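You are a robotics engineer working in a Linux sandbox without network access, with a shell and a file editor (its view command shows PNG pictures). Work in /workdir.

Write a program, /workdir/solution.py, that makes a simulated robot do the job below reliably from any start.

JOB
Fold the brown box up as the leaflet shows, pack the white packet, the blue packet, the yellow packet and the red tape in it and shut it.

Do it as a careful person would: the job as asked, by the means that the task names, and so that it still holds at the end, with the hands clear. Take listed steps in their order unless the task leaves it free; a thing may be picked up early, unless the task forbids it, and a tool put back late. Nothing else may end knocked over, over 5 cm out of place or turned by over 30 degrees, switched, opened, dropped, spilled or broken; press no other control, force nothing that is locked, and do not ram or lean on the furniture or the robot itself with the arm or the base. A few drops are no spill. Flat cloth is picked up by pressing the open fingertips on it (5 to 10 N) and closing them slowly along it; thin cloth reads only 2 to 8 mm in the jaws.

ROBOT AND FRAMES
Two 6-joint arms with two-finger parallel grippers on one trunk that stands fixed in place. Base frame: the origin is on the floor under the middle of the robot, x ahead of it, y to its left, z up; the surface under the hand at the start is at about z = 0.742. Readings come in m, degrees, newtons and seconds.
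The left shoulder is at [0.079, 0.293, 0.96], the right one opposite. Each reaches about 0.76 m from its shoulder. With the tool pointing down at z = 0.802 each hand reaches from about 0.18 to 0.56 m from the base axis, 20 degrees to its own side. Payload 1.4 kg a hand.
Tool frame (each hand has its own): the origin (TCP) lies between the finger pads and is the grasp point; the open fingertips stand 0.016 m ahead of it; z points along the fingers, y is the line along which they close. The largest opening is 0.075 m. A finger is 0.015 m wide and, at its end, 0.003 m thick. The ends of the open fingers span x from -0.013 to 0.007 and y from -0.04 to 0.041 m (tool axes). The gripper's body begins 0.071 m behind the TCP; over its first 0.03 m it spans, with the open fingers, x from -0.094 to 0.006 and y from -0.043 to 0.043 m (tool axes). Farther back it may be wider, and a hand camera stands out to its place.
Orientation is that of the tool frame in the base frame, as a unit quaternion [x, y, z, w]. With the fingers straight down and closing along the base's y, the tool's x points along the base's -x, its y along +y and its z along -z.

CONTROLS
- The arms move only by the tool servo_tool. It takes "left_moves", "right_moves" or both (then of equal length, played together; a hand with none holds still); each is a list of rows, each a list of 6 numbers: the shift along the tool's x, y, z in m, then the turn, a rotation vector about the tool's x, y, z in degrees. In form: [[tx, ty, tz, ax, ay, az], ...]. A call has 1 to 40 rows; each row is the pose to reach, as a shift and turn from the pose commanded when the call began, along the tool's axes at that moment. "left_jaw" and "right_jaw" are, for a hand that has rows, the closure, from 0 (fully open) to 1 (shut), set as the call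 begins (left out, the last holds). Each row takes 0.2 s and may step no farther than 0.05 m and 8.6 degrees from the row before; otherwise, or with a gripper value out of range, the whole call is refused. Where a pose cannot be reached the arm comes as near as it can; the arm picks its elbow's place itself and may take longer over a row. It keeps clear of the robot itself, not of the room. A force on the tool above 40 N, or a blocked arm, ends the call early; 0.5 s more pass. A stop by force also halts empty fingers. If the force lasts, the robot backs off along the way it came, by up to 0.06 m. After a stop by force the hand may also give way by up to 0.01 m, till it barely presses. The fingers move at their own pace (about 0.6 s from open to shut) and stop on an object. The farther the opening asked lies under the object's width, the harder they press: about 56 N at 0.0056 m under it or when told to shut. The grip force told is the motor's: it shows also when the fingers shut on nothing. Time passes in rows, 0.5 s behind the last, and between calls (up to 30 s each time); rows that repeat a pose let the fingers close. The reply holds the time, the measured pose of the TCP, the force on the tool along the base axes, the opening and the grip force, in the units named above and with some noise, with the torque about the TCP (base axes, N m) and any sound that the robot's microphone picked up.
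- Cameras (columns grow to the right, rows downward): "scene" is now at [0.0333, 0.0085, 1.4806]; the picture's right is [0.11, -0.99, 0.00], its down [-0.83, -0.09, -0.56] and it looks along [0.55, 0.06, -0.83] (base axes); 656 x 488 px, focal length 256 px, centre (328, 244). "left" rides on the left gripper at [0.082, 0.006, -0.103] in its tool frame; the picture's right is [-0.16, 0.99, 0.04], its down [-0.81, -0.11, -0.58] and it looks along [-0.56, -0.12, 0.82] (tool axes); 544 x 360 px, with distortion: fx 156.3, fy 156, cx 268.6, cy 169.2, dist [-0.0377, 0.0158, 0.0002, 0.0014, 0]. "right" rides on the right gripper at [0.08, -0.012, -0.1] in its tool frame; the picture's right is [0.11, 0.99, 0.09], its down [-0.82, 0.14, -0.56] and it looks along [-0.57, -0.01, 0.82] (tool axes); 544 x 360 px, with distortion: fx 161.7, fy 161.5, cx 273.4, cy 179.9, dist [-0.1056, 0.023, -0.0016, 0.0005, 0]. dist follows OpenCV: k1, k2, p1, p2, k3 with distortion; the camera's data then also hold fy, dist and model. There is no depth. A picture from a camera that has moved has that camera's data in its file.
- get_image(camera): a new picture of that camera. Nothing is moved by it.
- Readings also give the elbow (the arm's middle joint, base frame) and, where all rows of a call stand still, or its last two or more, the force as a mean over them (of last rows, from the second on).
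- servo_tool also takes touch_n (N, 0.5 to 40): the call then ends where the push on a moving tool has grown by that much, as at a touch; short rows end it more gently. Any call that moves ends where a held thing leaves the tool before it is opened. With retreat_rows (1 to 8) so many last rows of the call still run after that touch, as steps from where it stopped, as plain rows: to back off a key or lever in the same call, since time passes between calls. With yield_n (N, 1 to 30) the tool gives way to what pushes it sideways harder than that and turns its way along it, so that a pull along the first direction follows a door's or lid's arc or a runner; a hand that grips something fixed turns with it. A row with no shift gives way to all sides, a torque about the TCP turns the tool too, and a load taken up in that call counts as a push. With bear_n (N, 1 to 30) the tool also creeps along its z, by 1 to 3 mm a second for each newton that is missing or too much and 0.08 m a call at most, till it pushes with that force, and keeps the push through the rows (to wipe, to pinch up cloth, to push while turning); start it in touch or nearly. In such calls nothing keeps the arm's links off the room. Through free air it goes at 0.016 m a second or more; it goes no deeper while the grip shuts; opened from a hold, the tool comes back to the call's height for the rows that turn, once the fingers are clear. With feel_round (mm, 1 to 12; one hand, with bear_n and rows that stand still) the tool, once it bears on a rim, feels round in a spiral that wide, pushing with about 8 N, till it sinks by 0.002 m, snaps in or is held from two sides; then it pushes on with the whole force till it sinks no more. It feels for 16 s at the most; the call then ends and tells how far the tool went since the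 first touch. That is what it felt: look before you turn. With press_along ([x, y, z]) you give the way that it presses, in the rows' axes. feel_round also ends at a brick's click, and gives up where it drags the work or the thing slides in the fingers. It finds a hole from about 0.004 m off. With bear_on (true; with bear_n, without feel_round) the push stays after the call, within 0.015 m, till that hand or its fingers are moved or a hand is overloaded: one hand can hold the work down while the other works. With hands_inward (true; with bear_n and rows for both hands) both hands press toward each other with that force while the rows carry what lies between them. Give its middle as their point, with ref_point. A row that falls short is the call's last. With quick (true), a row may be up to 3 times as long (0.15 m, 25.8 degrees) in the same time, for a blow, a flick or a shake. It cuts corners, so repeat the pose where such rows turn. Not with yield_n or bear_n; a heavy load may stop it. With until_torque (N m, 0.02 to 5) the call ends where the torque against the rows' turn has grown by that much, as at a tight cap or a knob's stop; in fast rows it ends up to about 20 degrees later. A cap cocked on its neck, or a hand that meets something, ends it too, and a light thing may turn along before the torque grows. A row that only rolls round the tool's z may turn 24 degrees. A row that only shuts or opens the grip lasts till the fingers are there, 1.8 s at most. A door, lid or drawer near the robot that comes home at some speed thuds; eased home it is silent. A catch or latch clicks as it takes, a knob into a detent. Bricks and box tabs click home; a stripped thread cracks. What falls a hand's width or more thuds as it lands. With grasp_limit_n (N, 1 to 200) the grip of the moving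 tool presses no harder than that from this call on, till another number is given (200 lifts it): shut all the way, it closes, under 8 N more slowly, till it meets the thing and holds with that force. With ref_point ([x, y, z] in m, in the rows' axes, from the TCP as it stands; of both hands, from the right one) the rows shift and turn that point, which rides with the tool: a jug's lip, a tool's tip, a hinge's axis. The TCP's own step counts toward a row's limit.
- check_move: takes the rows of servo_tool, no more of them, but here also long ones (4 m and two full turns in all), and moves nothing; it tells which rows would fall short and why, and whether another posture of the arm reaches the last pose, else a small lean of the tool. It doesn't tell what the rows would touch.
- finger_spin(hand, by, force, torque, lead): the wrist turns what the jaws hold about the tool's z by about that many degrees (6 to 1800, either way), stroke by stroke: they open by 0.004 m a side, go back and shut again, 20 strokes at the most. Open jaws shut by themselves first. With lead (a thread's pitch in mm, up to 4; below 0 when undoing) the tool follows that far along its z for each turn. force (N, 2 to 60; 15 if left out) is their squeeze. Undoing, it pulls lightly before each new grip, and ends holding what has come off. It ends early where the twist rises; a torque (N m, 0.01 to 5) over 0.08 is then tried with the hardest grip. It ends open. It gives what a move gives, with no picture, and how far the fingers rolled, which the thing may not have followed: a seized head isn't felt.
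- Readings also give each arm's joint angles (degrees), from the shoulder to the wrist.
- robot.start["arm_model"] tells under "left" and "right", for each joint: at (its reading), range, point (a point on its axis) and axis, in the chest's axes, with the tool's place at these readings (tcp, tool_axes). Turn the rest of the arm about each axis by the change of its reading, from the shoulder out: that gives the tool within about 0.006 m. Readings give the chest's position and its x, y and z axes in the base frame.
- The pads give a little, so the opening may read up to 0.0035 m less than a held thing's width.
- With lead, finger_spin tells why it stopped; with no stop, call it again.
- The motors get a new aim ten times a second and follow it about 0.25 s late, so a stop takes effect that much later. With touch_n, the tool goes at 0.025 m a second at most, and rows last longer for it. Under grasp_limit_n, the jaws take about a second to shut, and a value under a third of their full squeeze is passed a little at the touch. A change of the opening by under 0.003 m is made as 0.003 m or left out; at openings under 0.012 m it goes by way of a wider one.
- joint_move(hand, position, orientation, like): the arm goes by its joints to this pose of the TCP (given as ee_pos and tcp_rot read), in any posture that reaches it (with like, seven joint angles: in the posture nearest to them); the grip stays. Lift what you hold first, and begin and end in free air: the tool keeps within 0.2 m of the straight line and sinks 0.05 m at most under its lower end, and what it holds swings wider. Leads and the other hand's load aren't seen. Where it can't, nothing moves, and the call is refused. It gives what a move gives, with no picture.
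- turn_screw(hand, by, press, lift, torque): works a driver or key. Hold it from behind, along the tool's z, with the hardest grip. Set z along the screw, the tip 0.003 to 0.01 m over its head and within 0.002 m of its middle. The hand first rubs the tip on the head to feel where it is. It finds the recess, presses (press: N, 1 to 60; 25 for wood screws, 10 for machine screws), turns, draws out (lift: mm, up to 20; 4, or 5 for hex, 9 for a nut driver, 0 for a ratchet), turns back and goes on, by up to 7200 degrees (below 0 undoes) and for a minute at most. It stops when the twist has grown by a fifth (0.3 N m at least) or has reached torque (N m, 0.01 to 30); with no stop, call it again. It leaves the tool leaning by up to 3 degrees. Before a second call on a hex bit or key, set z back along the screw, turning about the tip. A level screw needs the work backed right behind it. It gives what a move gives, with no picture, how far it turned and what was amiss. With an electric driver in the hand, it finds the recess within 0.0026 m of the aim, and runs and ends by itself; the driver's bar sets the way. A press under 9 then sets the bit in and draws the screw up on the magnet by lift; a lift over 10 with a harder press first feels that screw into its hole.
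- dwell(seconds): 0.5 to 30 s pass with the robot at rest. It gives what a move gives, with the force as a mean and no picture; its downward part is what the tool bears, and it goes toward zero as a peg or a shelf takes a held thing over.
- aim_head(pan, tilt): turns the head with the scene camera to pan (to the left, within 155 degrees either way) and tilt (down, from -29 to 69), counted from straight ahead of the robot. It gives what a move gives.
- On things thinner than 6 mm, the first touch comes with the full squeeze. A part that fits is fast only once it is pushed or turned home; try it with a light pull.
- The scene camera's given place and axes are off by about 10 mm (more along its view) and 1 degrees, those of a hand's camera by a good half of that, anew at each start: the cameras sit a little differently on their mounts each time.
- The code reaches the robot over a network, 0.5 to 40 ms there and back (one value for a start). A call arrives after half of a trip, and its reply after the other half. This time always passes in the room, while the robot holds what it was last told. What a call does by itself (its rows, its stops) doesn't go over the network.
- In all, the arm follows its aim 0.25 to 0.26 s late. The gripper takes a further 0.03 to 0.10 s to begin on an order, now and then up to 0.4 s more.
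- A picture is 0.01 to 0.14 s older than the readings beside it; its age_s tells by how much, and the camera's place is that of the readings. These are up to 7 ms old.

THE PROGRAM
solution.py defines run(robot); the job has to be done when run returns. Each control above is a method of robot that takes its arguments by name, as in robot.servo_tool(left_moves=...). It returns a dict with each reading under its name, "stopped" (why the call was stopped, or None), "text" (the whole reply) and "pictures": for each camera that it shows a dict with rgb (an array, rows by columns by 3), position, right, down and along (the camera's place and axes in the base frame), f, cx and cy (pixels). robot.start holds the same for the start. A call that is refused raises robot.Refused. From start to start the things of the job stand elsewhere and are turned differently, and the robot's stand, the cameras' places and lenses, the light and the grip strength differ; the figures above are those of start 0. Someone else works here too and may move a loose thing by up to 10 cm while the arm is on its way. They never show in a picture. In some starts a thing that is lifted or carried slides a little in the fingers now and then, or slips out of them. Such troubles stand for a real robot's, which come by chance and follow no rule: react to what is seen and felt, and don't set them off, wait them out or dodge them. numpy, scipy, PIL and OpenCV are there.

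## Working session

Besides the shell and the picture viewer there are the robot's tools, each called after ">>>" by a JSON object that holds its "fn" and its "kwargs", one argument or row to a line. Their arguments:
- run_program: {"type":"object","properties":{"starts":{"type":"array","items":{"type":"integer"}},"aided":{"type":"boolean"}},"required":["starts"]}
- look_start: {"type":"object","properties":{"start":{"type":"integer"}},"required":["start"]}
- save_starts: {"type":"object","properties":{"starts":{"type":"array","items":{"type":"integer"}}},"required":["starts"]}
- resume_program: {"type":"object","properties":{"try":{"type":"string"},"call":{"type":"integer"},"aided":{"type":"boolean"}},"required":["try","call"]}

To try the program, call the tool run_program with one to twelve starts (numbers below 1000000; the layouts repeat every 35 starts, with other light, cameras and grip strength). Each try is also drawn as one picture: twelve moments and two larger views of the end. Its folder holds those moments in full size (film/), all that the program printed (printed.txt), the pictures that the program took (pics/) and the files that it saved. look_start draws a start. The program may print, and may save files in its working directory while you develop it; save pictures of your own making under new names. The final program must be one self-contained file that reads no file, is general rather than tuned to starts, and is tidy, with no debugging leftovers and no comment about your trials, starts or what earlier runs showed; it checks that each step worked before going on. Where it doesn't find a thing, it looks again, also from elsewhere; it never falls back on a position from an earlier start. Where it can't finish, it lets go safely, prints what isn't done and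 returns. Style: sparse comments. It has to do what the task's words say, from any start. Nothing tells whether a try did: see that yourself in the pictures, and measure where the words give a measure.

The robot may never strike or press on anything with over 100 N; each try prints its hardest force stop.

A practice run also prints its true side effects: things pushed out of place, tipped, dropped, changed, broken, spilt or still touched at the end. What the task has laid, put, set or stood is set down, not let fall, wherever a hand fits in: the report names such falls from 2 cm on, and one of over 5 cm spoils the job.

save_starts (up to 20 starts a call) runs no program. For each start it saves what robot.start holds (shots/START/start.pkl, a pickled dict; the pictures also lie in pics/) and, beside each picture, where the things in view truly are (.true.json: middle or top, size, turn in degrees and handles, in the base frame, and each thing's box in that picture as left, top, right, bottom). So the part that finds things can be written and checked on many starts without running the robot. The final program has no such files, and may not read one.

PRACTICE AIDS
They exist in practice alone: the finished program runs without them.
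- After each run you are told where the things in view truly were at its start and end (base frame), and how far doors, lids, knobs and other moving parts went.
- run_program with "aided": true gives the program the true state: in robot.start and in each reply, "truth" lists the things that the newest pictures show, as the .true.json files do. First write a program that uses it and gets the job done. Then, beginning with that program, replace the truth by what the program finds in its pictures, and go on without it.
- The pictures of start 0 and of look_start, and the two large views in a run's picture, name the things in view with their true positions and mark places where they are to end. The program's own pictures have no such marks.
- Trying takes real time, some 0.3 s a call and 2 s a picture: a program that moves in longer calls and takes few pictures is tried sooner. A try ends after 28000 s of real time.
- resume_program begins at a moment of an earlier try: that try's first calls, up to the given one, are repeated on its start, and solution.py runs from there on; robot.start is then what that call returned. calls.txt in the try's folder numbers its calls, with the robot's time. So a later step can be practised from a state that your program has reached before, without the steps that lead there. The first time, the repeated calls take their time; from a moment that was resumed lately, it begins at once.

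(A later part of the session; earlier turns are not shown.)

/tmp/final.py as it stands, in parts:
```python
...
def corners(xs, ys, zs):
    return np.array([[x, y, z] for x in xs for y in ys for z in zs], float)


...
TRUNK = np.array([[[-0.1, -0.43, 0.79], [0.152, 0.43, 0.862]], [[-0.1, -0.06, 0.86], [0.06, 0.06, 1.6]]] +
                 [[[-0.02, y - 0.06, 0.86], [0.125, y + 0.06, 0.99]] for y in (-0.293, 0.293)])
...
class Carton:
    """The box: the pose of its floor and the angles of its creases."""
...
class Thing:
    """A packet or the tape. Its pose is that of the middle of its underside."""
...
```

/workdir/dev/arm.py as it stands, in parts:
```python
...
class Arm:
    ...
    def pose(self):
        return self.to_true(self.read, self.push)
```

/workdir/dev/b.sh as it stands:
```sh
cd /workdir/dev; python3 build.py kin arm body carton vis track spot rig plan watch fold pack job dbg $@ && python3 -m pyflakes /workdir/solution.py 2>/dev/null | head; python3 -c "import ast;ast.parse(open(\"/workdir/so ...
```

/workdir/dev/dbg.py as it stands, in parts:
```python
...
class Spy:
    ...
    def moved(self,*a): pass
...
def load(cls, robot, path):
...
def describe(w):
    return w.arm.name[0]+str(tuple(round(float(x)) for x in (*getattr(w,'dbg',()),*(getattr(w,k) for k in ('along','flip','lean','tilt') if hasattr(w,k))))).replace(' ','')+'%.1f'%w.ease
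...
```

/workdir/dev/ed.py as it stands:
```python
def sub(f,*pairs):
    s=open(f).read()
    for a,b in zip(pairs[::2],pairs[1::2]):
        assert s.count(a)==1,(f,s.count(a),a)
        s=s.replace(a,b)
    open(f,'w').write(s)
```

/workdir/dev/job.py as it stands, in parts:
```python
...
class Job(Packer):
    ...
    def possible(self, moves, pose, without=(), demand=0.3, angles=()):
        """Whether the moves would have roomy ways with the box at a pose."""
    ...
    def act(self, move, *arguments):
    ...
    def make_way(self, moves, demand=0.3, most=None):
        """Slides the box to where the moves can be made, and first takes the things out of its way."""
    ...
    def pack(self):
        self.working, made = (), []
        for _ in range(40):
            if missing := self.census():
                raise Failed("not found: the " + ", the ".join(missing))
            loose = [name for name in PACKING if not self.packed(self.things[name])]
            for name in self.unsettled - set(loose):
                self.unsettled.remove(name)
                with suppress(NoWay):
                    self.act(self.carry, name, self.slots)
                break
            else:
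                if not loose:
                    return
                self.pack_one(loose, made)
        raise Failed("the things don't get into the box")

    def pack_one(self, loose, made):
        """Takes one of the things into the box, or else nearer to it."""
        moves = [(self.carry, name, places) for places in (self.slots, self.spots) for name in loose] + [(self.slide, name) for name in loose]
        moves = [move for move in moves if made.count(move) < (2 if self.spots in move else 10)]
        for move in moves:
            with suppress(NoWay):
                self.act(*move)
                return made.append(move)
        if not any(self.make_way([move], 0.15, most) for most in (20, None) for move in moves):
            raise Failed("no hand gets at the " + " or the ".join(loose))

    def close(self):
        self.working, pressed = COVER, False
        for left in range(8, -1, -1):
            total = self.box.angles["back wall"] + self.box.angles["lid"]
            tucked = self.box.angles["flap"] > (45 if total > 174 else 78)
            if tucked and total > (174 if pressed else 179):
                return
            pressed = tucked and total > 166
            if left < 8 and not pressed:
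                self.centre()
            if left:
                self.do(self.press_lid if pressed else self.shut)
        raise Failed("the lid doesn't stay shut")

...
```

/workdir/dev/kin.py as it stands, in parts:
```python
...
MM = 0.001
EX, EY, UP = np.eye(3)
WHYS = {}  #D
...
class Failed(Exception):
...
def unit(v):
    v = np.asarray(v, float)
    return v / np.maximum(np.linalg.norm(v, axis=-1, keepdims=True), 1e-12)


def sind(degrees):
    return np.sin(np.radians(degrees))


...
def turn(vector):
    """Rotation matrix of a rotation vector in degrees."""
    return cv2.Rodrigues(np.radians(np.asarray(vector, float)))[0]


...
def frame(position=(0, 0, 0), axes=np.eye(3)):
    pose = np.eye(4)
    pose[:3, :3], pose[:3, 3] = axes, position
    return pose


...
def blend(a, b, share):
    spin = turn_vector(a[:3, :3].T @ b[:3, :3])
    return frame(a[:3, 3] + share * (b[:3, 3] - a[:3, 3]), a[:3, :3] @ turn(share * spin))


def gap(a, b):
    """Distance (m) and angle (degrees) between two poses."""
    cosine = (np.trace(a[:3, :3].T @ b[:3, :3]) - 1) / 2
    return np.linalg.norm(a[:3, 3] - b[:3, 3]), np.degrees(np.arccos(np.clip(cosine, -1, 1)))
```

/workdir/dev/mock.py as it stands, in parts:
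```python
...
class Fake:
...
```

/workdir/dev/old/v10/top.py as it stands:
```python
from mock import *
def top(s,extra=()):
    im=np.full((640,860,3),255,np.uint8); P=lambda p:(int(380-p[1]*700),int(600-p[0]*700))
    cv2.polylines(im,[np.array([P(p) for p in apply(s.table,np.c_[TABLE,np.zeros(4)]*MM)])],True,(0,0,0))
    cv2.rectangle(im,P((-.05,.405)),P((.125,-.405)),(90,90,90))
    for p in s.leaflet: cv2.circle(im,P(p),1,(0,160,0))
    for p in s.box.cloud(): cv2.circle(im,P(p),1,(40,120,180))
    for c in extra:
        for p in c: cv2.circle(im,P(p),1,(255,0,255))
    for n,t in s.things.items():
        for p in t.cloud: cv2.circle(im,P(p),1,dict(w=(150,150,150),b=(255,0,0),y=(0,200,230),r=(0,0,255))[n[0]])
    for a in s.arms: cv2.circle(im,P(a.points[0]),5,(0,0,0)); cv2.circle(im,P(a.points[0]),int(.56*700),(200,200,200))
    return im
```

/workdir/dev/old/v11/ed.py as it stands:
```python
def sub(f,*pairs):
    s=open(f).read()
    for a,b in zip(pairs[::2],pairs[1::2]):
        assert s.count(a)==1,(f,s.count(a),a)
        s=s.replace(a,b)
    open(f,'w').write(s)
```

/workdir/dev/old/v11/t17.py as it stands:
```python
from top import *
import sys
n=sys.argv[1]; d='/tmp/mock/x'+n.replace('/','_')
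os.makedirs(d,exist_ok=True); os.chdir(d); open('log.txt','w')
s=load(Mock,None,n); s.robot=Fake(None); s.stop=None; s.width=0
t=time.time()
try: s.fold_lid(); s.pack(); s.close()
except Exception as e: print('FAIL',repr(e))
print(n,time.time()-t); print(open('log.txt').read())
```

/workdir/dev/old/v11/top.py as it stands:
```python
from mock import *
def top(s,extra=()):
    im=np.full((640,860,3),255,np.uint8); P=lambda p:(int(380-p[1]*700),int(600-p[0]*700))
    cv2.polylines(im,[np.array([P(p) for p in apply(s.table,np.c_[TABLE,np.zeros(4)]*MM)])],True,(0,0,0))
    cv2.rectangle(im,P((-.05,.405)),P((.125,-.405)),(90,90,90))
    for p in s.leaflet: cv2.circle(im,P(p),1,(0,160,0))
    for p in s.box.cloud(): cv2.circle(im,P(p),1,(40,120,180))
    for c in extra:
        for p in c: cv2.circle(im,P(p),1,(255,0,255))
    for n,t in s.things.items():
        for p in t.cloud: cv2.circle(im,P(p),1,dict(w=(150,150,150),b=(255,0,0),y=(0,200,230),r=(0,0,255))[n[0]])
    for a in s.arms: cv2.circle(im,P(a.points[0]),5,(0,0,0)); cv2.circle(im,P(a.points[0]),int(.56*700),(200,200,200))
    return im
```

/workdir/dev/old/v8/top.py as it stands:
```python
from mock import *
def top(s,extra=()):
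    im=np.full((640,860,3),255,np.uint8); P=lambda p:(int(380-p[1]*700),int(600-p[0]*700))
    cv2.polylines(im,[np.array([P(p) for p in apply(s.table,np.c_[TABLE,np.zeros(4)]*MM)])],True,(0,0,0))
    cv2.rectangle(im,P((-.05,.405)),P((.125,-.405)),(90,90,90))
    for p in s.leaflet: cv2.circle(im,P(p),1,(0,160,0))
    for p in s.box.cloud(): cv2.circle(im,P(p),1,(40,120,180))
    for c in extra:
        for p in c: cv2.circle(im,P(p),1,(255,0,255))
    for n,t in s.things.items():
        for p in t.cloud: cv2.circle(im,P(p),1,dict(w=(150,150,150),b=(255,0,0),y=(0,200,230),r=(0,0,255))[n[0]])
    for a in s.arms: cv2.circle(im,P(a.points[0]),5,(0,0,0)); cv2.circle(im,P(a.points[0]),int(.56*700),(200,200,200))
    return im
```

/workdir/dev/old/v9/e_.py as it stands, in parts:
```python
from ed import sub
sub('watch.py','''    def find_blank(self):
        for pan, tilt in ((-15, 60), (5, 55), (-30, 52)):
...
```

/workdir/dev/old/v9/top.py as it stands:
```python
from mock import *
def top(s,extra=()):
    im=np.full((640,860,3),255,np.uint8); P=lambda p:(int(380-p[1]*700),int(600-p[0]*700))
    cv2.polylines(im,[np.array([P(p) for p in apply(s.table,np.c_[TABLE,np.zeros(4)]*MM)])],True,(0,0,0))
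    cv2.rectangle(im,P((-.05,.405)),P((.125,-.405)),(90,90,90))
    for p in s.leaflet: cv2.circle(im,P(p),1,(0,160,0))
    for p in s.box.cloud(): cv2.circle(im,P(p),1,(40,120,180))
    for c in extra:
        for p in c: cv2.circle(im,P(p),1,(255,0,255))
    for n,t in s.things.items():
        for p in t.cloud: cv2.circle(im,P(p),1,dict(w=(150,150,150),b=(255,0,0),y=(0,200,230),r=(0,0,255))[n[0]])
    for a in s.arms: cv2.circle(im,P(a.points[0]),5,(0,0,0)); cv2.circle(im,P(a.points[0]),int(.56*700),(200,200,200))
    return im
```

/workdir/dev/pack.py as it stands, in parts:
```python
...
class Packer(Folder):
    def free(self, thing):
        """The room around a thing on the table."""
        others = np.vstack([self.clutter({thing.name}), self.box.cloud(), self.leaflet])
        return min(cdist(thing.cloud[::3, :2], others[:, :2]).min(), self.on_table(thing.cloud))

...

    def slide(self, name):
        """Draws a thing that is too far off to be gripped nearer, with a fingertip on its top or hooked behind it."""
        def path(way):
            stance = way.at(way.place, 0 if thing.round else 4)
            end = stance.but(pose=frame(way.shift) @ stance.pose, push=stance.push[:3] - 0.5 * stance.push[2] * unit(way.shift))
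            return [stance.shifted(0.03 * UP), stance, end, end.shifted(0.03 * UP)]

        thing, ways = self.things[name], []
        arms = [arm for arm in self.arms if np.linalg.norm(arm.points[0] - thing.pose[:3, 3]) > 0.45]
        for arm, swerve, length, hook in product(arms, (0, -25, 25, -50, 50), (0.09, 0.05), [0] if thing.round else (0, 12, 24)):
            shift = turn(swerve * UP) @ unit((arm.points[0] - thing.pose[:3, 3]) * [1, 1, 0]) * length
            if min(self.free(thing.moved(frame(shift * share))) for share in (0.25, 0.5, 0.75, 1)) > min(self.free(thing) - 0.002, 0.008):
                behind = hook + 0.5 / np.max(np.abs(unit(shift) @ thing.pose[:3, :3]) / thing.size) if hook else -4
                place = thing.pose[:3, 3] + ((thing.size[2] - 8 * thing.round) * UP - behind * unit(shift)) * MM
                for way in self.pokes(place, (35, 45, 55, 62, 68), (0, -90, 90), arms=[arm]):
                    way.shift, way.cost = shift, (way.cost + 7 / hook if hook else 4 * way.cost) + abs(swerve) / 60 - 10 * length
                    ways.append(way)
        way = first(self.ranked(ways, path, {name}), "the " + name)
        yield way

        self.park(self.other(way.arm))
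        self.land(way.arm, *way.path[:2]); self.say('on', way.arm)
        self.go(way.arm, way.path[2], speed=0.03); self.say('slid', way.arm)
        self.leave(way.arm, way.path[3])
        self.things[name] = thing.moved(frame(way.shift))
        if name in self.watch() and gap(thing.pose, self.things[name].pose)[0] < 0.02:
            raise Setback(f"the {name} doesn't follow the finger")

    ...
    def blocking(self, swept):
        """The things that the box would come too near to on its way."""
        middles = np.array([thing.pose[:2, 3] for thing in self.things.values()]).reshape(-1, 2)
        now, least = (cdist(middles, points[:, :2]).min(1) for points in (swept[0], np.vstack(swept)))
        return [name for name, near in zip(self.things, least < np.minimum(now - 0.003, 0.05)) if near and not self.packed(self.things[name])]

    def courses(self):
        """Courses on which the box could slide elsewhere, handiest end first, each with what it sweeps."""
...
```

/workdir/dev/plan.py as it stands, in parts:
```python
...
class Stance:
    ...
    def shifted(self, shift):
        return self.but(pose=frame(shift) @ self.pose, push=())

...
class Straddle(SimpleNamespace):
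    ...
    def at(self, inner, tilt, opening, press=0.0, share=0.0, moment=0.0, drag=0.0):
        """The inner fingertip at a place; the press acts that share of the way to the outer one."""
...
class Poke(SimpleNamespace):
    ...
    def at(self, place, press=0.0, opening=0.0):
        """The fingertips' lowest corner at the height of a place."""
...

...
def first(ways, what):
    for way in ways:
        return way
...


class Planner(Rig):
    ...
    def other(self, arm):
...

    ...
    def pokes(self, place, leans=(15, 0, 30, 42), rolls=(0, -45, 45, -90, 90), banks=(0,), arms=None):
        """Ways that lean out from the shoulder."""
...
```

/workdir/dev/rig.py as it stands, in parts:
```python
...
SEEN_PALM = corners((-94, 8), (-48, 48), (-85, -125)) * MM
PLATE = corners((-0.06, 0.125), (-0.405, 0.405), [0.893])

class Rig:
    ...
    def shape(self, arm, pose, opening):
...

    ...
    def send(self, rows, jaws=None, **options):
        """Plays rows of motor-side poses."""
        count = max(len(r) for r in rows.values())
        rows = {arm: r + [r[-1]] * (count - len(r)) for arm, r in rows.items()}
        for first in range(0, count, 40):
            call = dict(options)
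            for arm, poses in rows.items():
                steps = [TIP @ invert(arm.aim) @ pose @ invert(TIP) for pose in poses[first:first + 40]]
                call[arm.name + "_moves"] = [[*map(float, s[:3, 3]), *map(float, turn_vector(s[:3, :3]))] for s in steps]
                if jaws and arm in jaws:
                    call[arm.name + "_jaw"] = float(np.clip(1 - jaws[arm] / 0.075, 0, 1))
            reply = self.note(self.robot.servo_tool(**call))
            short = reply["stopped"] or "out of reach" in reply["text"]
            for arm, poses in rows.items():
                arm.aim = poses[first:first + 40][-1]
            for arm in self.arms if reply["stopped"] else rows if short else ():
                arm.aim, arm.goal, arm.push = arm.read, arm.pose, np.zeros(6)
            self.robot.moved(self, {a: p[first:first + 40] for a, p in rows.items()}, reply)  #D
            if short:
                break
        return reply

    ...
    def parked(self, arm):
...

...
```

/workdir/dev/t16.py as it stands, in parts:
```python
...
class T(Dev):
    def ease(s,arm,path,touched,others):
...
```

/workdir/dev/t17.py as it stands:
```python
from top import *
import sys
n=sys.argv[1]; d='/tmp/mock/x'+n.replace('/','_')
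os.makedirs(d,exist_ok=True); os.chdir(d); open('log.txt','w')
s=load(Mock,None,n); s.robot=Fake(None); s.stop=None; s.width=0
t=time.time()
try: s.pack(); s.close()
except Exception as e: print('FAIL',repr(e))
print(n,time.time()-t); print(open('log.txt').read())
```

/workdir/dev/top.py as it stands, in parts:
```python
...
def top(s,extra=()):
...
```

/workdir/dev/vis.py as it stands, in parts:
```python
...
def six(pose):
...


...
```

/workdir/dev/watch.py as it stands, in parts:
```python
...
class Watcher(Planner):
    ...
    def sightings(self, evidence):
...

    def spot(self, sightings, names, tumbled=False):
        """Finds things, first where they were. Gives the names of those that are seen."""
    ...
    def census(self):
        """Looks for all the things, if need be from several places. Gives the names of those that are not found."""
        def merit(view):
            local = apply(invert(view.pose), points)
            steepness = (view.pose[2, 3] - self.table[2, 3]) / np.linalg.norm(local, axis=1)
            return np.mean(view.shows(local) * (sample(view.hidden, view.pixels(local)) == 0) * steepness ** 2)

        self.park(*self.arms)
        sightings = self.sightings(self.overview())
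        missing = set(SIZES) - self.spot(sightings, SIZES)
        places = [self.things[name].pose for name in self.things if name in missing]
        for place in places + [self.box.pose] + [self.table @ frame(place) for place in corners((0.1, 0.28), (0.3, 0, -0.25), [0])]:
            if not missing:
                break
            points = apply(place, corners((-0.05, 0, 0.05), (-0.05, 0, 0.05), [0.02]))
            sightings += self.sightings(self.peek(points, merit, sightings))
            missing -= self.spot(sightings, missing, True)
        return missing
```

```bash
cd /workdir/dev; python3 - <<'E'
from ed import sub
sub('rig.py','''        """Plays rows of motor-side poses."""
        count = max(len(r) for r in rows.values())
        rows = {arm: r + [r[-1]] * (count - len(r)) for arm, r in rows.items()}
''','''        """Plays rows of motor-side poses. A step that is too long for one row is made in two."""
        count = max(len(r) for r in rows.values())
        rows = {arm: r + [r[-1]] * (count - len(r)) for arm, r in rows.items()}
        for k in reversed(range(count)):
            ends = {arm: (r[k - 1] if k else arm.aim, r[k]) for arm, r in rows.items()}
            if np.any(np.greater([gap(*pair) for pair in ends.values()], (0.046, 8.4))):
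                count += 1
                for arm, pair in ends.items():
                    rows[arm].insert(k, blend(*pair, 0.5))
''')
E
grep -n "SOFTNESS =\|^SAG =\|^FRICTION =" arm.py; bash b.sh aided x11
```

```text
10:SAG = np.array([0, 0.07, 0.02, 0.5, 0.5, 0.5])  # degrees per N m
11:SOFTNESS = np.degrees(1 / np.array([80.0, 80, 80, 10, 10, 10]))
12:FRICTION = np.array([0.17, 0.38, 0.26, 0.2, 0.2, 0.2])  # degrees of lag
```

>>> {"fn": "resume_program", "kwargs": {
  "try": "132_start803",
  "call": 39,
  "aided": true
}}

```text
start 803: the program ran to its end; ended at 197 s after 84 calls; force stops 0; side effects: none; picture: runs/140_start803/film.png
truly, at the start (base frame, m): brown box middle [0.337, -0.055, 0.748], turned 137.0 degrees; white packet middle [0.511, 0.249, 0.757], turned 27.0 degrees; brown box inside top [0.336, -0.056, 0.749], turned 137.0 degrees; blue packet middle [0.705, -0.054, 0.757], turned -91.0 degrees; yellow packet middle [0.588, -0.039, 0.756], turned -139.0 degrees; red tape middle [0.555, 0.074, 0.756], turned 147.0 degrees; brown box back wall middle [0.253, -0.144, 0.748], turned to -0.0 degrees (shut 90.0, open 0.0); brown box left back ear middle [0.339, -0.224, 0.748], turned to 0.0 degrees (shut 90.0, open 0.0); brown box left side middle [0.422, -0.135, 0.748], turned to 0.0 degrees (shut 90.0, open 0.0); brown box right front ear middle [0.335, 0.115, 0.748], turned to -0.0 degrees (shut 90.0, open 0.0); brown box right back ear middle [0.168, -0.064, 0.748], turned to 0.0 degrees (shut 90.0, open 0.0); brown box right side middle [0.251, 0.025, 0.748], turned to -0.0 degrees (shut 90.0, open 0.0); brown box lid middle [0.173, -0.23, 0.748], turned to 0.0 degrees (shut 90.0, open 0.0); brown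 box front wall middle [0.42, 0.035, 0.748], turned to -0.0 degrees (shut 90.0, open 0.0); brown box left lid wing middle [0.249, -0.305, 0.748], turned to 0.0 degrees (shut 90.0, open 0.0); brown box wall top middle [0.44, 0.056, 0.748], turned to -0.0 degrees (shut 90.0, open 0.0)
truly, at the end (base frame, m): brown box middle [0.337, -0.055, 0.748], turned 137.0 degrees; white packet middle [0.511, 0.249, 0.757], turned 27.0 degrees; brown box inside top [0.336, -0.056, 0.749], turned 137.0 degrees; blue packet middle [0.699, -0.046, 0.757], turned -90.0 degrees; yellow packet middle [0.588, -0.039, 0.756], turned -139.0 degrees; red tape middle [0.555, 0.074, 0.756], turned 147.0 degrees; brown box left front ear middle [0.506, -0.045, 0.748], turned to -0.0 degrees (shut 90.0, open 0.0); brown box inner wall middle [0.459, 0.076, 0.748], turned to 0.0 degrees (shut 90.0, open 0.0); brown box wall top middle [0.44, 0.056, 0.748], turned to -0.0 degrees (shut 90.0, open 0.0); knurled nut middle [0.69, 0.225, 0.754], turned 66.0 degrees; brown box front wall middle [0.42, 0.035, 0.748], turned to -0.0 degrees (shut 90.0, open 0.0); brown box left side middle [0.422, -0.135, 0.748], turned to 0.0 degrees (shut 90.0, open 0.0); box leaflet middle [0.553, -0.299, 0.879], turned -130.0 degrees; oil bottle middle [0.73, 0.295, 0.784], turned -118.0 degrees; brown box left lid wing middle [0.249, -0.305, 0.748], turned to 0.0 degrees (shut 90.0, open 0.0); brown box right front ear middle [0.335, 0.115, 0.748], turned to -0.0 degrees (shut 90.0, open 0.0)
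truly, parts that move: brown box back wall turns from 90 (shut) to 0 (open) degrees: -0 at the start, -0 to -0 on the way, -0 at the end; brown box left back ear turns from 90 (shut) to 0 (open) degrees: 0 at the start, 0 to 0 on the way, 0 at the end; brown box left side turns from 90 (shut) to 0 (open) degrees: 0 at the start, 0 to 0 on the way, 0 at the end; brown box right front ear turns from 90 (shut) to 0 (open) degrees: -0 at the start, -0 to -0 on the way, -0 at the end; brown box right back ear turns from 90 (shut) to 0 (open) degrees: 0 at the start, 0 to 0 on the way, 0 at the end; brown box right side turns from 90 (shut) to 0 (open) degrees: -0 at the start, -0 to -0 on the way, -0 at the end; brown box lid turns from 90 (shut) to 0 (open) degrees: 0 at the start, 0 to 0 on the way, 0 at the end; brown box front wall turns from 90 (shut) to 0 (open) degrees: -0 at the start, -0 to -0 on the way, -0 at the end
```

```bash
cd /workdir/dev; grep -v "^  " ../runs/140_start803/log.txt | cut -c1-160
```

```text
(62, 90, 0, 4, 0.03) z 24 24 finger 15.0 packet 0.0 in 0.0 0
(62, 90, 0, 8, 0.03) z 28 26 finger 15.2 packet 0.8 in 0.5 0
(62, 90, 0, 4, 0.1) z 25 23 finger 15.0 packet 2.8 in 2.7 0
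(62, 90, 0, 8, 0.1) z 25 24 finger 17.2 packet 1.4 in 1.4 0
(62, 90, 0, 8, 0.008) z 26 23 finger 16.8 packet 0.6 in 0.9 0
(62, 90, 0, 12, 0.03) z 26 25 finger 15.6 packet 0.8 in 0.5 0
(55, 90, 0, 8, 0.03) z 26 26 finger 19.1 packet 0.0 in 0.0 0
(55, -90, 0, 8, 0.03) z 27 26 finger 18.8 packet 1.4 in 1.4 0
(55, 90, 0, 4, 0.03) z 26 25 finger 17.8 packet 2.2 in 1.8 0
skip 48 90 0 4 reach
skip 45 90 0 4 reach
skip 45 0 0 4 reach
DONE 123 0
```

```bash
cd /workdir/dev; export OMP_NUM_THREADS=1; python3 - <<'E'
from ed import sub
t=open('pack.py').read()
a=t.index('        thing, ways = self.things[name], []\n        arms = [arm for arm'); b=t.index('        way = first(self.ranked(ways, path, {name})')
sub('pack.py',t[a:b],'''        def contact(way, hook, aside):
            behind = hook + 0.5 / np.max(np.abs(way @ thing.pose[:3, :3]) / thing.size) if hook else -4
            return thing.pose[:3, 3] + ((thing.size[2] - 8 * thing.round) * UP - behind * way + aside * np.cross(way, UP)) * MM

        thing, ways = self.things[name], []
        if thing.pose[0, 3] < 0.23:
            lines, leans, banks = dict.fromkeys(self.arms, EX), (15, 0, 30, -15, -30), (0, -25, 25)
        else:
            lines = {arm: line for arm in self.arms if np.linalg.norm(line := arm.points[0] - thing.pose[:3, 3]) > 0.45}
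            leans, banks = (35, 45, 55, 62, 68), (0,)
        for arm, swerve, length in product(lines, (0, -25, 25, -45, 45, -60, 60), (0.09, 0.05)):
            shift = turn(swerve * UP) @ unit(lines[arm] * [1, 1, 0]) * length
            if min(self.free(thing.moved(frame(shift * share))) for share in (0.25, 0.5, 0.75, 1)) > min(self.free(thing) - 0.002, 0.008):
                for hook, aside in ((0, 0), (12, 0), (24, 0), (15, 18))[:1 if thing.round else 4]:
                    for way in self.pokes(contact(unit(shift), hook, aside * sind(swerve)), leans, (0, -90, 90), banks, [arm]):
                        cost = way.cost + 7 / hook + aside / 100 if hook else 4 * way.cost
                        way.shift, way.cost = shift, cost + abs(swerve) / 60 - 10 * length
                        way.dbg += swerve, hook  #D
                        ways.append(way)
''','"""Draws a thing that is too far off to be gripped nearer, with a fingertip on its top or hooked behind it."""',
'"""Draws a thing that is too far off or too near the trunk to be gripped, with a fingertip on its top or hooked over its edge."""')
t=open('pack.py').read().replace('def contact(way, hook, aside):','def contact(heading, hook, aside):').replace('np.abs(way @ thing.pose[:3, :3])','np.abs(heading @ thing.pose[:3, :3])').replace('behind * way + aside * np.cross(way, UP)','behind * heading + aside * np.cross(heading, UP)')
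open('pack.py','w').write(t)
sub('job.py','for _ in range(40):\n            if missing','for _ in range(60):\n            if missing','(2 if self.spots in move else 10)','(2 if self.spots in move else 20)')
sub('rig.py','PLATE = corners((-0.06, 0.125), (-0.405, 0.405), [0.893])','PLATE = corners(*np.linspace(*TRUNK[0], 12).T[:2], TRUNK[0, 1, 2:])')
sub('watch.py','''        places = [self.things[name].pose for name in self.things if name in missing]
        for place in places + [self.box.pose] + [self.table @ frame(place) for place in corners((0.1, 0.28), (0.3, 0, -0.25), [0])]:
''','''        places = 3 * [self.things[name].pose for name in self.things if name in missing] + [self.box.pose]
        for place in 2 * (places + [self.table @ frame(place) for place in corners((0.1, 0.28), (0.3, 0, -0.25), [0])]):
''','''            missing -= self.spot(sightings, missing, True)
''','''            for used in (sightings, sightings[-1:]):  # glare may have spoilt an earlier picture
                missing -= self.spot(used, missing, True)
''')
E
cat > t20.py <<'E'
from top import *
os.chdir('/tmp')
for st,name in (('134_start803/61','blue packet'),('132_start803/cal','blue packet'),('133_start786/45','yellow packet'),('133_start786/79','yellow packet')):
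    s=load(Mock,None,st); s.robot=Fake(None); s.stop=None; s.width=0
    if '134' in st: s.things['red tape']=Thing('red tape',s.box.pose@frame([.035,-.035,.0015]))
    orig=s.ranked; t0=time.time(); WHYS.clear()
    def ranked(ways,path,touched=(),beside=None):
        out=list(orig(ways,path,touched,beside))
        print(st,*[describe(w)+' c%.1f'%w.cost for w in out[:5]]); print(len(out),WHYS,time.time()-t0)
        return iter(out)
    s.ranked=ranked
    with suppress(NoWay): next(s.slide(name))
E
python3 t20.py
```

```text
134_start803/61 l(62,90,0,0,0)0.4 c2.2 l(62,90,0,-45,0)0.5 c2.6 l(62,90,0,-25,0)0.4 c2.6 l(62,90,0,-60,0)0.6 c2.8 l(62,90,0,25,0)0.2 c2.6
10 {'reach': 510, 'leaflet': 73, 'table': 19, 'things': 58} 0.6744050979614258
132_start803/cal l(62,90,0,0,0)0.4 c2.2 l(62,90,0,-25,0)0.5 c2.6 l(62,90,0,-45,0)0.4 c2.6 l(62,90,0,-60,0)0.6 c2.8 l(62,90,0,25,0)0.3 c2.6
10 {'reach': 513, 'leaflet': 95, 'things': 38, 'table': 14} 0.664313793182373
133_start786/45
0 {'things': 577, 'virtual': 3, 'reach': 895, 'plate': 2485} 5.011372327804565
133_start786/79
0 {'things': 937, 'virtual': 1, 'reach': 389, 'plate': 833} 2.956385850906372
```

```bash
cd /workdir/dev; export OMP_NUM_THREADS=1; sed -n 38,69p arm.py; cat > t21.py <<'E'
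from top import *
os.chdir('/tmp')
s=load(Mock,None,'134_start803/61'); s.robot=Fake(None); s.stop=None; s.width=0
s.things['red tape']=Thing('red tape',s.box.pose@frame([.035,-.035,.0015]))
t=s.things['blue packet']; arm=s.left; inward=unit((arm.points[0]-t.pose[:3,3])*[1,1,0]); print(arm.range.T)
others=[s.shape(s.right,s.parked(s.right),0)]
for ign in ((),('yellow packet',)):
  s.ignored=ign
  for lean in (58,62,65,68,71):
    row=[]
    for roll,lat in product((90,-90,100),(20,32,44,-32)):
        ok=[]
        for b in range(-8,40,2):
            w=s.pokes(t.pose[:3,3]+(21*UP-b*inward+lat*np.cross(UP,inward))*MM,(lean,),(roll,),arms=[arm])[0]
            if s.ease(arm,[w.at(w.place,4)],{t.name},others)>=0: ok.append(b)
            elif b==-8: why=s.why
        row.append(f'{ok[0]}..{ok[-1]}' if ok else why)
    print(lean,*['%7s'%r for r in row])
E
python3 t21.py
```

```text
    def links(self, angles):
        poses, pose = [], np.eye(4)
        for point, axis, angle in zip(self.points, self.axes, angles - SQUARE):
            pose = pose @ about(point, axis, angle)
            poses.append(pose)
        return poses

    def forward(self, angles):
        return self.links(angles)[-1] @ self.tool

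    def inverse(self, pose):
        """Joint angles for a pose, and their least distance from a limit."""
        foot, shoulder, elbow, fore = self.points[:4]
        motion = pose @ invert(self.tool)
        wrist = apply(motion, self.wrist) - foot
        heading = np.arctan2(wrist[1], wrist[0])
        m = turn(-np.degrees(heading) * UP) @ motion[:3, :3]
        pitch, roll = np.arctan2(m[0, 2], m[2, 2]), np.arctan2(m[1, 0], m[1, 1])
        lean = -np.arcsin(np.clip(m[1, 2], -1, 1))
        drop = fore[2] - self.wrist[2]
        out = np.hypot(*wrist[:2]) + drop * np.sin(pitch) - (shoulder - foot)[0]
        high = wrist[2] + drop * np.cos(pitch) - (shoulder - foot)[2]
        upper, lower = np.linalg.norm(elbow - shoulder), np.linalg.norm(fore - elbow)
        cosine = (out ** 2 + high ** 2 - upper ** 2 - lower ** 2) / (2 * upper * lower)
        bend = np.arccos(np.clip(cosine, -1, 1))
        first = np.arctan2(out, high) - np.arctan2(lower * np.sin(bend), upper + lower * np.cos(bend))
        second = bend + np.arctan2((fore - elbow)[2], (fore - elbow)[0])
        angles = np.degrees([heading * self.axes[0][2], first, second, np.pi + pitch - first - second,
                             np.pi / 2 + lean * self.axes[4][0], roll * self.axes[5][2]])
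        return angles, self.margin(angles) - 200 * max(cosine - 1, 0)

[[-148.  -88.   32.  -88.    2. -118.]
 [ 173.  118.  175.   88.  178.  118.]]
58   -8..0  -8..-2  -8..-2  -8..-2 leaflet leaflet leaflet  -8..-2   -8..2   -8..2   -8..2   -8..2
62  things  things  things   -8..6  things leaflet leaflet  things    0..8  things  things   -8..8
65  things  things  things  -8..10  things  things leaflet  things  things  things  things   table
68  things  things  things  -8..12  things  things  things  things  things  things  things   table
71  things  things  things  -8..16  things  things  things  things  things  things  things   table
58   -8..0  -8..-2  -8..-2  -8..-2 leaflet leaflet leaflet  -8..-2   -8..2   -8..2   -8..2   -8..2
62   -8..6   -8..6   -8..6   -8..6 leaflet leaflet leaflet   -8..6   -8..8   -8..8   -8..8   -8..8
65  -8..10  -8..10  -8..10  -8..10 leaflet leaflet leaflet  -8..10   table   table   table   table
68  -8..14  -8..14  -8..12  -8..12 leaflet leaflet leaflet  -8..10   table   table   table   table
71  -8..16  -8..16  -8..14  -8..16  things  things  things   -6..4   table   table   table   table
```

```bash
cd /workdir/dev; export OMP_NUM_THREADS=1; python3 - <<'E'
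from ed import sub
t=open('job.py').read()
a=t.index('        moves = [(self.carry, name, places) for places'); b=t.index('    def close(self):')
sub('job.py',t[a:b],'''        sure = [(self.carry, name, places) for places in (self.slots, self.spots) for name in loose] + [(self.slide, name) for name in loose]
        for moves, most in ((sure, 20), ([(self.slide, name, True) for name in loose] + sure, None)):
            moves = [move for move in moves if made.count(move) < (2 if self.spots in move else 12)]
            for move in moves:
                with suppress(NoWay):
                    self.act(*move)
                    return made.append(move)
            if any(self.make_way([move], 0.15, most) for move in moves):
                return
        raise Failed("no hand gets at the " + " or the ".join(loose))

''')
sub('pack.py','def slide(self, name):','def slide(self, name, flat=False):',
'''or hooked over its edge."""''','''or hooked over its edge.
        A finger that lies flat on the top takes the thing along only a little."""''',
'''                    for way in self.pokes(contact(unit(shift), hook, aside * sind(swerve)), leans, (0, -90, 90), banks, [arm]):
''','''                    gripping = [lean for lean in leans if lean < 50 or hook or flat or thing.round]
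                    for way in self.pokes(contact(unit(shift), hook, aside * sind(swerve)), gripping, (0, -90, 90), banks, [arm]):
''')
E
sed -i "s#^t=time.time()#if '134' in n: s.things['red tape']=Thing('red tape',s.box.pose@frame([.035,-.035,.0015]))\nt=time.time()#" t17.py
(timeout 280 python3 t17.py 134_start803/61 > /tmp/r.txt 2>&1 &  timeout 280 python3 t17.py 133_start786/45 > /tmp/b.txt 2>&1; wait); cat /tmp/r.txt; head -3 /tmp/b.txt; cat /tmp/mock/x133_start786_45/log.txt
```

```text
134_start803/61 4.898869514465332
1 carry yellow packet slots l()0.5 l(90,44,44)0.1
2 slide blue packet l(68,90,0,-60,15)0.2
3 slide blue packet l(62,-90,0,0,12)1.0
4 slide blue packet l(45,90,0,0,24)1.0
5 carry blue packet slots l()0.2 l(90,34,34)1.0
6 shut r(-36,0,180,0)0.9 l(35,15,180,0)1.0 l(25,10,180,0)1.0

1 slide blue packet r(35,0,0,-45,0)0.0
2 carry blue packet slots r()0.5 r(180,24,24)0.3
  travel lacks 0.8 12 4 right [6.8 2.5]
```

```bash
cd /workdir/dev; export OMP_NUM_THREADS=1; cat > t21.py <<'E'
from top import *
os.chdir('/tmp')
s=load(Mock,None,'133_start786/45'); s.robot=Fake(None); s.stop=None; s.width=0
t=s.things['yellow packet']; print('free',s.free(t),[round(s.free(t.moved(frame(turn(a*UP)@EX*.05))),3) for a in (-60,-25,0,25,60)])
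box=s.box
for b in (box,Carton(frame([1,0,0])@box.pose,box.angles)):
  s.box=b
  for arm in s.arms:
    others=[s.shape(s.other(arm),s.parked(s.other(arm)),0)]; ok=[]; WHYS.clear()
    for w in s.pokes(t.pose[:3,3]+(20*UP+4*EX)*MM,range(-45,61,15),(-90,-60,-30,0,30,60,90),range(-45,46,15),arms=[arm]):
        e=s.ease(arm,[w.at(w.place,4).shifted(.03*UP),w.at(w.place,4)],{t.name},others); WHYS[s.why]=WHYS.get(s.why,0)+1
        if e>=0: ok.append((round(float(e),1),*w.dbg))
    print(arm.name,len(ok),sorted(ok)[::-1][:12],WHYS)
E
python3 t21.py
```

```text
free 0.04794043605648507 [np.float64(0.04), np.float64(0.013), np.float64(0.014), np.float64(0.026), np.float64(0.041)]
left 0 [] {'reach': 155, 'things': 25, 'plate': 12, 'virtual': 199, 'table': 1}
right 2 [(0.3, -45, 30, 0), (0.2, 0, -90, 45)] {'virtual': 218, 'things': 69, 'plate': 24, 'table': 1, 'reach': 80}
left 13 [(0.5, 30, 0, -45), (0.5, 15, 0, -45), (0.5, 15, -30, -45), (0.4, 15, 30, -45), (0.4, 0, -60, -45), (0.3, 30, -30, -45), (0.3, 15, 60, -45), (0.3, 15, 0, -30), (0.3, 0, 90, -30), (0.3, 0, 90, -45), (0.2, 30, 30, -45), (0.1, 0, -30, -30)] {'reach': 155, 'plate': 17, 'virtual': 214, 'table': 6}
right 37 [(0.7, -45, 60, 45), (0.6, -15, 60, 45), (0.6, -30, 60, 45), (0.6, -45, 60, 30), (0.5, 0, 60, 45), (0.5, 0, 30, 45), (0.5, -15, 30, 45), (0.5, -15, 30, 30), (0.5, -30, 60, 30), (0.5, -30, 30, 45), (0.5, -30, 30, 30), (0.5, -30, 30, 15)] {'virtual': 250, 'plate': 45, 'table': 17, 'reach': 80}
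```

```bash
cd /workdir/dev; export OMP_NUM_THREADS=1; python3 - <<'E'
from ed import sub
sub('pack.py','lines, leans, banks = dict.fromkeys(self.arms, EX), (15, 0, 30, -15, -30), (0, -25, 25)','lines = dict.fromkeys(self.arms, EX)\n            leans, rolls, banks = (0, 15, -15, -30, -45), range(-90, 91, 30), (0, -30, 30, -45, 45)',
'leans, banks = (35, 45, 55, 62, 68), (0,)','leans, rolls, banks = (35, 45, 55, 62, 68), (0, -90, 90), (0,)','gripping, (0, -90, 90), banks','gripping, rolls, banks')
E
(timeout 280 python3 t17.py 133_start786/79 > /tmp/r.txt 2>&1 &  timeout 280 python3 t17.py 133_start786/45 > /tmp/b.txt 2>&1; wait); head -1 /tmp/r.txt /tmp/b.txt; cat /tmp/mock/x133_start786_{45,79}/log.txt
```

```text
==> /tmp/r.txt <==

==> /tmp/b.txt <==
1 slide blue packet r(35,0,0,-45,0)0.0
2 carry blue packet slots r()0.5 r(180,24,24)0.3
  travel lacks 0.8 12 4 right [6.8 2.5]
3 slide yellow packet r(0,-90,45,-45,0)0.3
1 carry blue packet slots l()0.6 l(180,34,34)0.8
2 slide yellow packet r(0,-90,45,-25,0)0.3
  travel lacks -0.0 10 2 right [1.7 6.8]
```

```bash
cd /workdir/dev; export OMP_NUM_THREADS=1; cat > t21.py <<'E'
from top import *
import shutil
os.chdir('/tmp'); shutil.rmtree('/workdir/runs/m/st'); shutil.copytree('/tmp/mock/x133_start786_45/st','/workdir/runs/m/st')
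s=load(Mock,None,'m/3'); s.robot=Fake(None); s.stop=None; s.width=0
n='yellow packet'; s.act(s.slide,n); print(six(s.things[n].pose))
cv2.imwrite('/workdir/view/a.png',top(s)[150:640,100:760])
for k,(course,swept) in list(enumerate(s.courses()))[::10]:
    t=time.time(); b=s.blocking(swept)
    r=[int(s.possible([m],course[-1],(),d)) for m in ((s.carry,n,s.slots),(s.slide,n)) for d in (.15,)] if not b else 'blocked'
    print(k,six(course[-1])[[0,1,5]].round(),r,int(s.possible([(s.drag,course)],course[0],b,.15)),'%.0fs'%(time.time()-t),end=' | ')
E
rm -f ../view/a.png; timeout 500 python3 t21.py
```

```text
[ 243.1 -210.9  733.9   -0.    -0.  -129.7]
0 [419.  70. 174.] [0, 0] 1 1s | 10 [482.  20. 150.] [0, 0] 1 1s | 20 [403.  82. 158.] [0, 0] 1 1s | 30 [448.   9. 158.] blocked 1 0s | 40 [451.  45. 126.] [0, 0] 1 1s | 50 [366.  35. 174.] blocked 1 0s | 60 [482.  20. 126.] [0, 0] 1 1s | 70 [463.  -3. 150.] blocked 1 0s | 80 [448.   9. 142.] blocked 1 0s | 90 [403.  82. 134.] [0, 0] 1 1s | 100 [445. -27. 134.] blocked 1 0s | 110 [432.  21. 134.] blocked 1 0s | 120 [326. -48. 174.] blocked 1 0s | 130 [329. -12. 166.] blocked 1 0s | 140 [413.  -2. 118.] blocked 1 0s | 150 [357. -73. 158.] blocked 1 0s | 160 [463.  -3. 126.] blocked 1 0s | 170 [401.  46. 134.] blocked 1 0s | 180 [398.  10. 118.] blocked 1 0s | 190 [389. -98. 150.] blocked 1 0s | 200 [379. -13. 118.] blocked 1 0s | 210 [373. -85. 142.] blocked 1 0s | 220 [382.  23. 118.] blocked 1 0s | 230 [376. -49. 118.] blocked 1 0s | 240 [326. -48. 142.] blocked 1 0s | 250 [342. -60. 134.] blocked 1 0s | 260 [385.  59. 118.] blocked 1 0s | 270 [339. -96. 142.] blocked 1 0s | 280 [273. -83. 166.] blocked 1 0s | 290 [339. -96. 134.] blocked 1 0s | 300 [292. -59. 142.] blocked 1 0s | 310 [289. -95. 150.] blocked 1 0s | 320 [273.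 -83. 150.] blocked 1 0s | 330 [289. -95. 142.] blocked 1 0s | 340 [292. -59. 126.] blocked 1 0s | 350 [ 236. -130.  174.] blocked 1 0s | 360 [273. -83. 134.] blocked 1 0s | 370 [289. -95. 126.] blocked 1 0s | 380 [273. -83. 126.] blocked 1 0s | 390 [289. -95. 118.] blocked 1 0s | 400 [ 302. -143.  126.] blocked 1 0s | 410 [ 217. -153.  166.] blocked 1 0s | 420 [ 255. -106.  126.] blocked 1 0s | 430 [ 267. -154.  134.] blocked 1 0s | 440 [ 236. -130.  134.] blocked 1 0s | 450 [ 252. -142.  126.] blocked 1 0s | 460 [ 267. -154.  118.] blocked 1 0s | 470 [ 280. -203.  126.] blocked 1 0s | 480 [ 249. -178.  118.] blocked 1 0s | 
```

View /workdir/view/a.png

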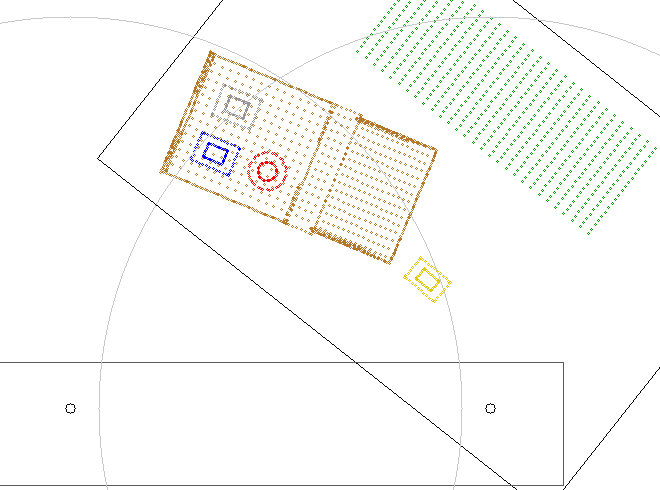

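```bash
cd /workdir/dev; ls; wc -l *.py | tail -60; diff -rq old/v11 . | grep -v "Only in \.:" 
```

```text
aided.py
arm.py
b.sh
blind.txt
body.py
brief.py
build.py
carton.py
dbg.py
e1.py
e2.py
e3.py
e4.py
e_.py
eall.sh
ed.py
ends.py
final.py
fold.py
fs.py
i1.py
i2.py
i3.py
i4.py
i5.py
i6.py
i7.py
iall.sh
job.py
k1.py
kin.py
last.sh
layouts.pkl
lint.py
log.txt
mall.sh
mock.py
mont.py
old
pack.py
plan.py
r1.py
r2.py
r3.py
r4.py
r5.py
resume.txt
rig.py
s1.py
s2.py
s3.py
show.py
spot.py
st1.py
sum.py
t1.py
t10.py
t11.py
t12.py
t13.py
t14.py
t15.py
t16.py
t17.py
t18.py
t19.py
t2.py
t20.py
t21.py
t3.py
t4.py
t5.py
t6.py
t7.py
t8.py
t9.py
top.py
track.py
vis.py
w1.py
watch.py
x1.py
x10.py
x11.py
x2.py
x3.py
x4.py
x5.py
x6.py
x7.py
x8.py
x9.py
    17 i7.py
   217 job.py
    24 k1.py
    93 kin.py
    25 lint.py
    44 mock.py
     8 mont.py
   209 pack.py
   272 plan.py
    10 r1.py
     5 r2.py
     7 r3.py
    18 r4.py
    14 r5.py
   140 rig.py
    23 s1.py
    11 s2.py
    19 s3.py
    15 show.py
   106 spot.py
    19 st1.py
    13 sum.py
     4 t1.py
    17 t10.py
     9 t11.py
     5 t12.py
     6 t13.py
    14 t14.py
    17 t15.py
    13 t16.py
    10 t17.py
    14 t18.py
     8 t19.py
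    11 t2.py
    12 t20.py
    10 t21.py
     9 t3.py
    13 t4.py
    10 t5.py
     9 t6.py
     5 t7.py
    12 t8.py
     6 t9.py
    13 top.py
   249 track.py
   174 vis.py
    14 w1.py
   240 watch.py
    23 x1.py
    17 x10.py
    20 x11.py
     4 x2.py
    27 x3.py
     4 x4.py
     7 x5.py
    11 x6.py
    10 x7.py
    21 x8.py
     3 x9.py
  3531 total
Files old/v11/job.py and ./job.py differ
Files old/v11/pack.py and ./pack.py differ
Files old/v11/rig.py and ./rig.py differ
Files old/v11/t17.py and ./t17.py differ
Files old/v11/watch.py and ./watch.py differ
```

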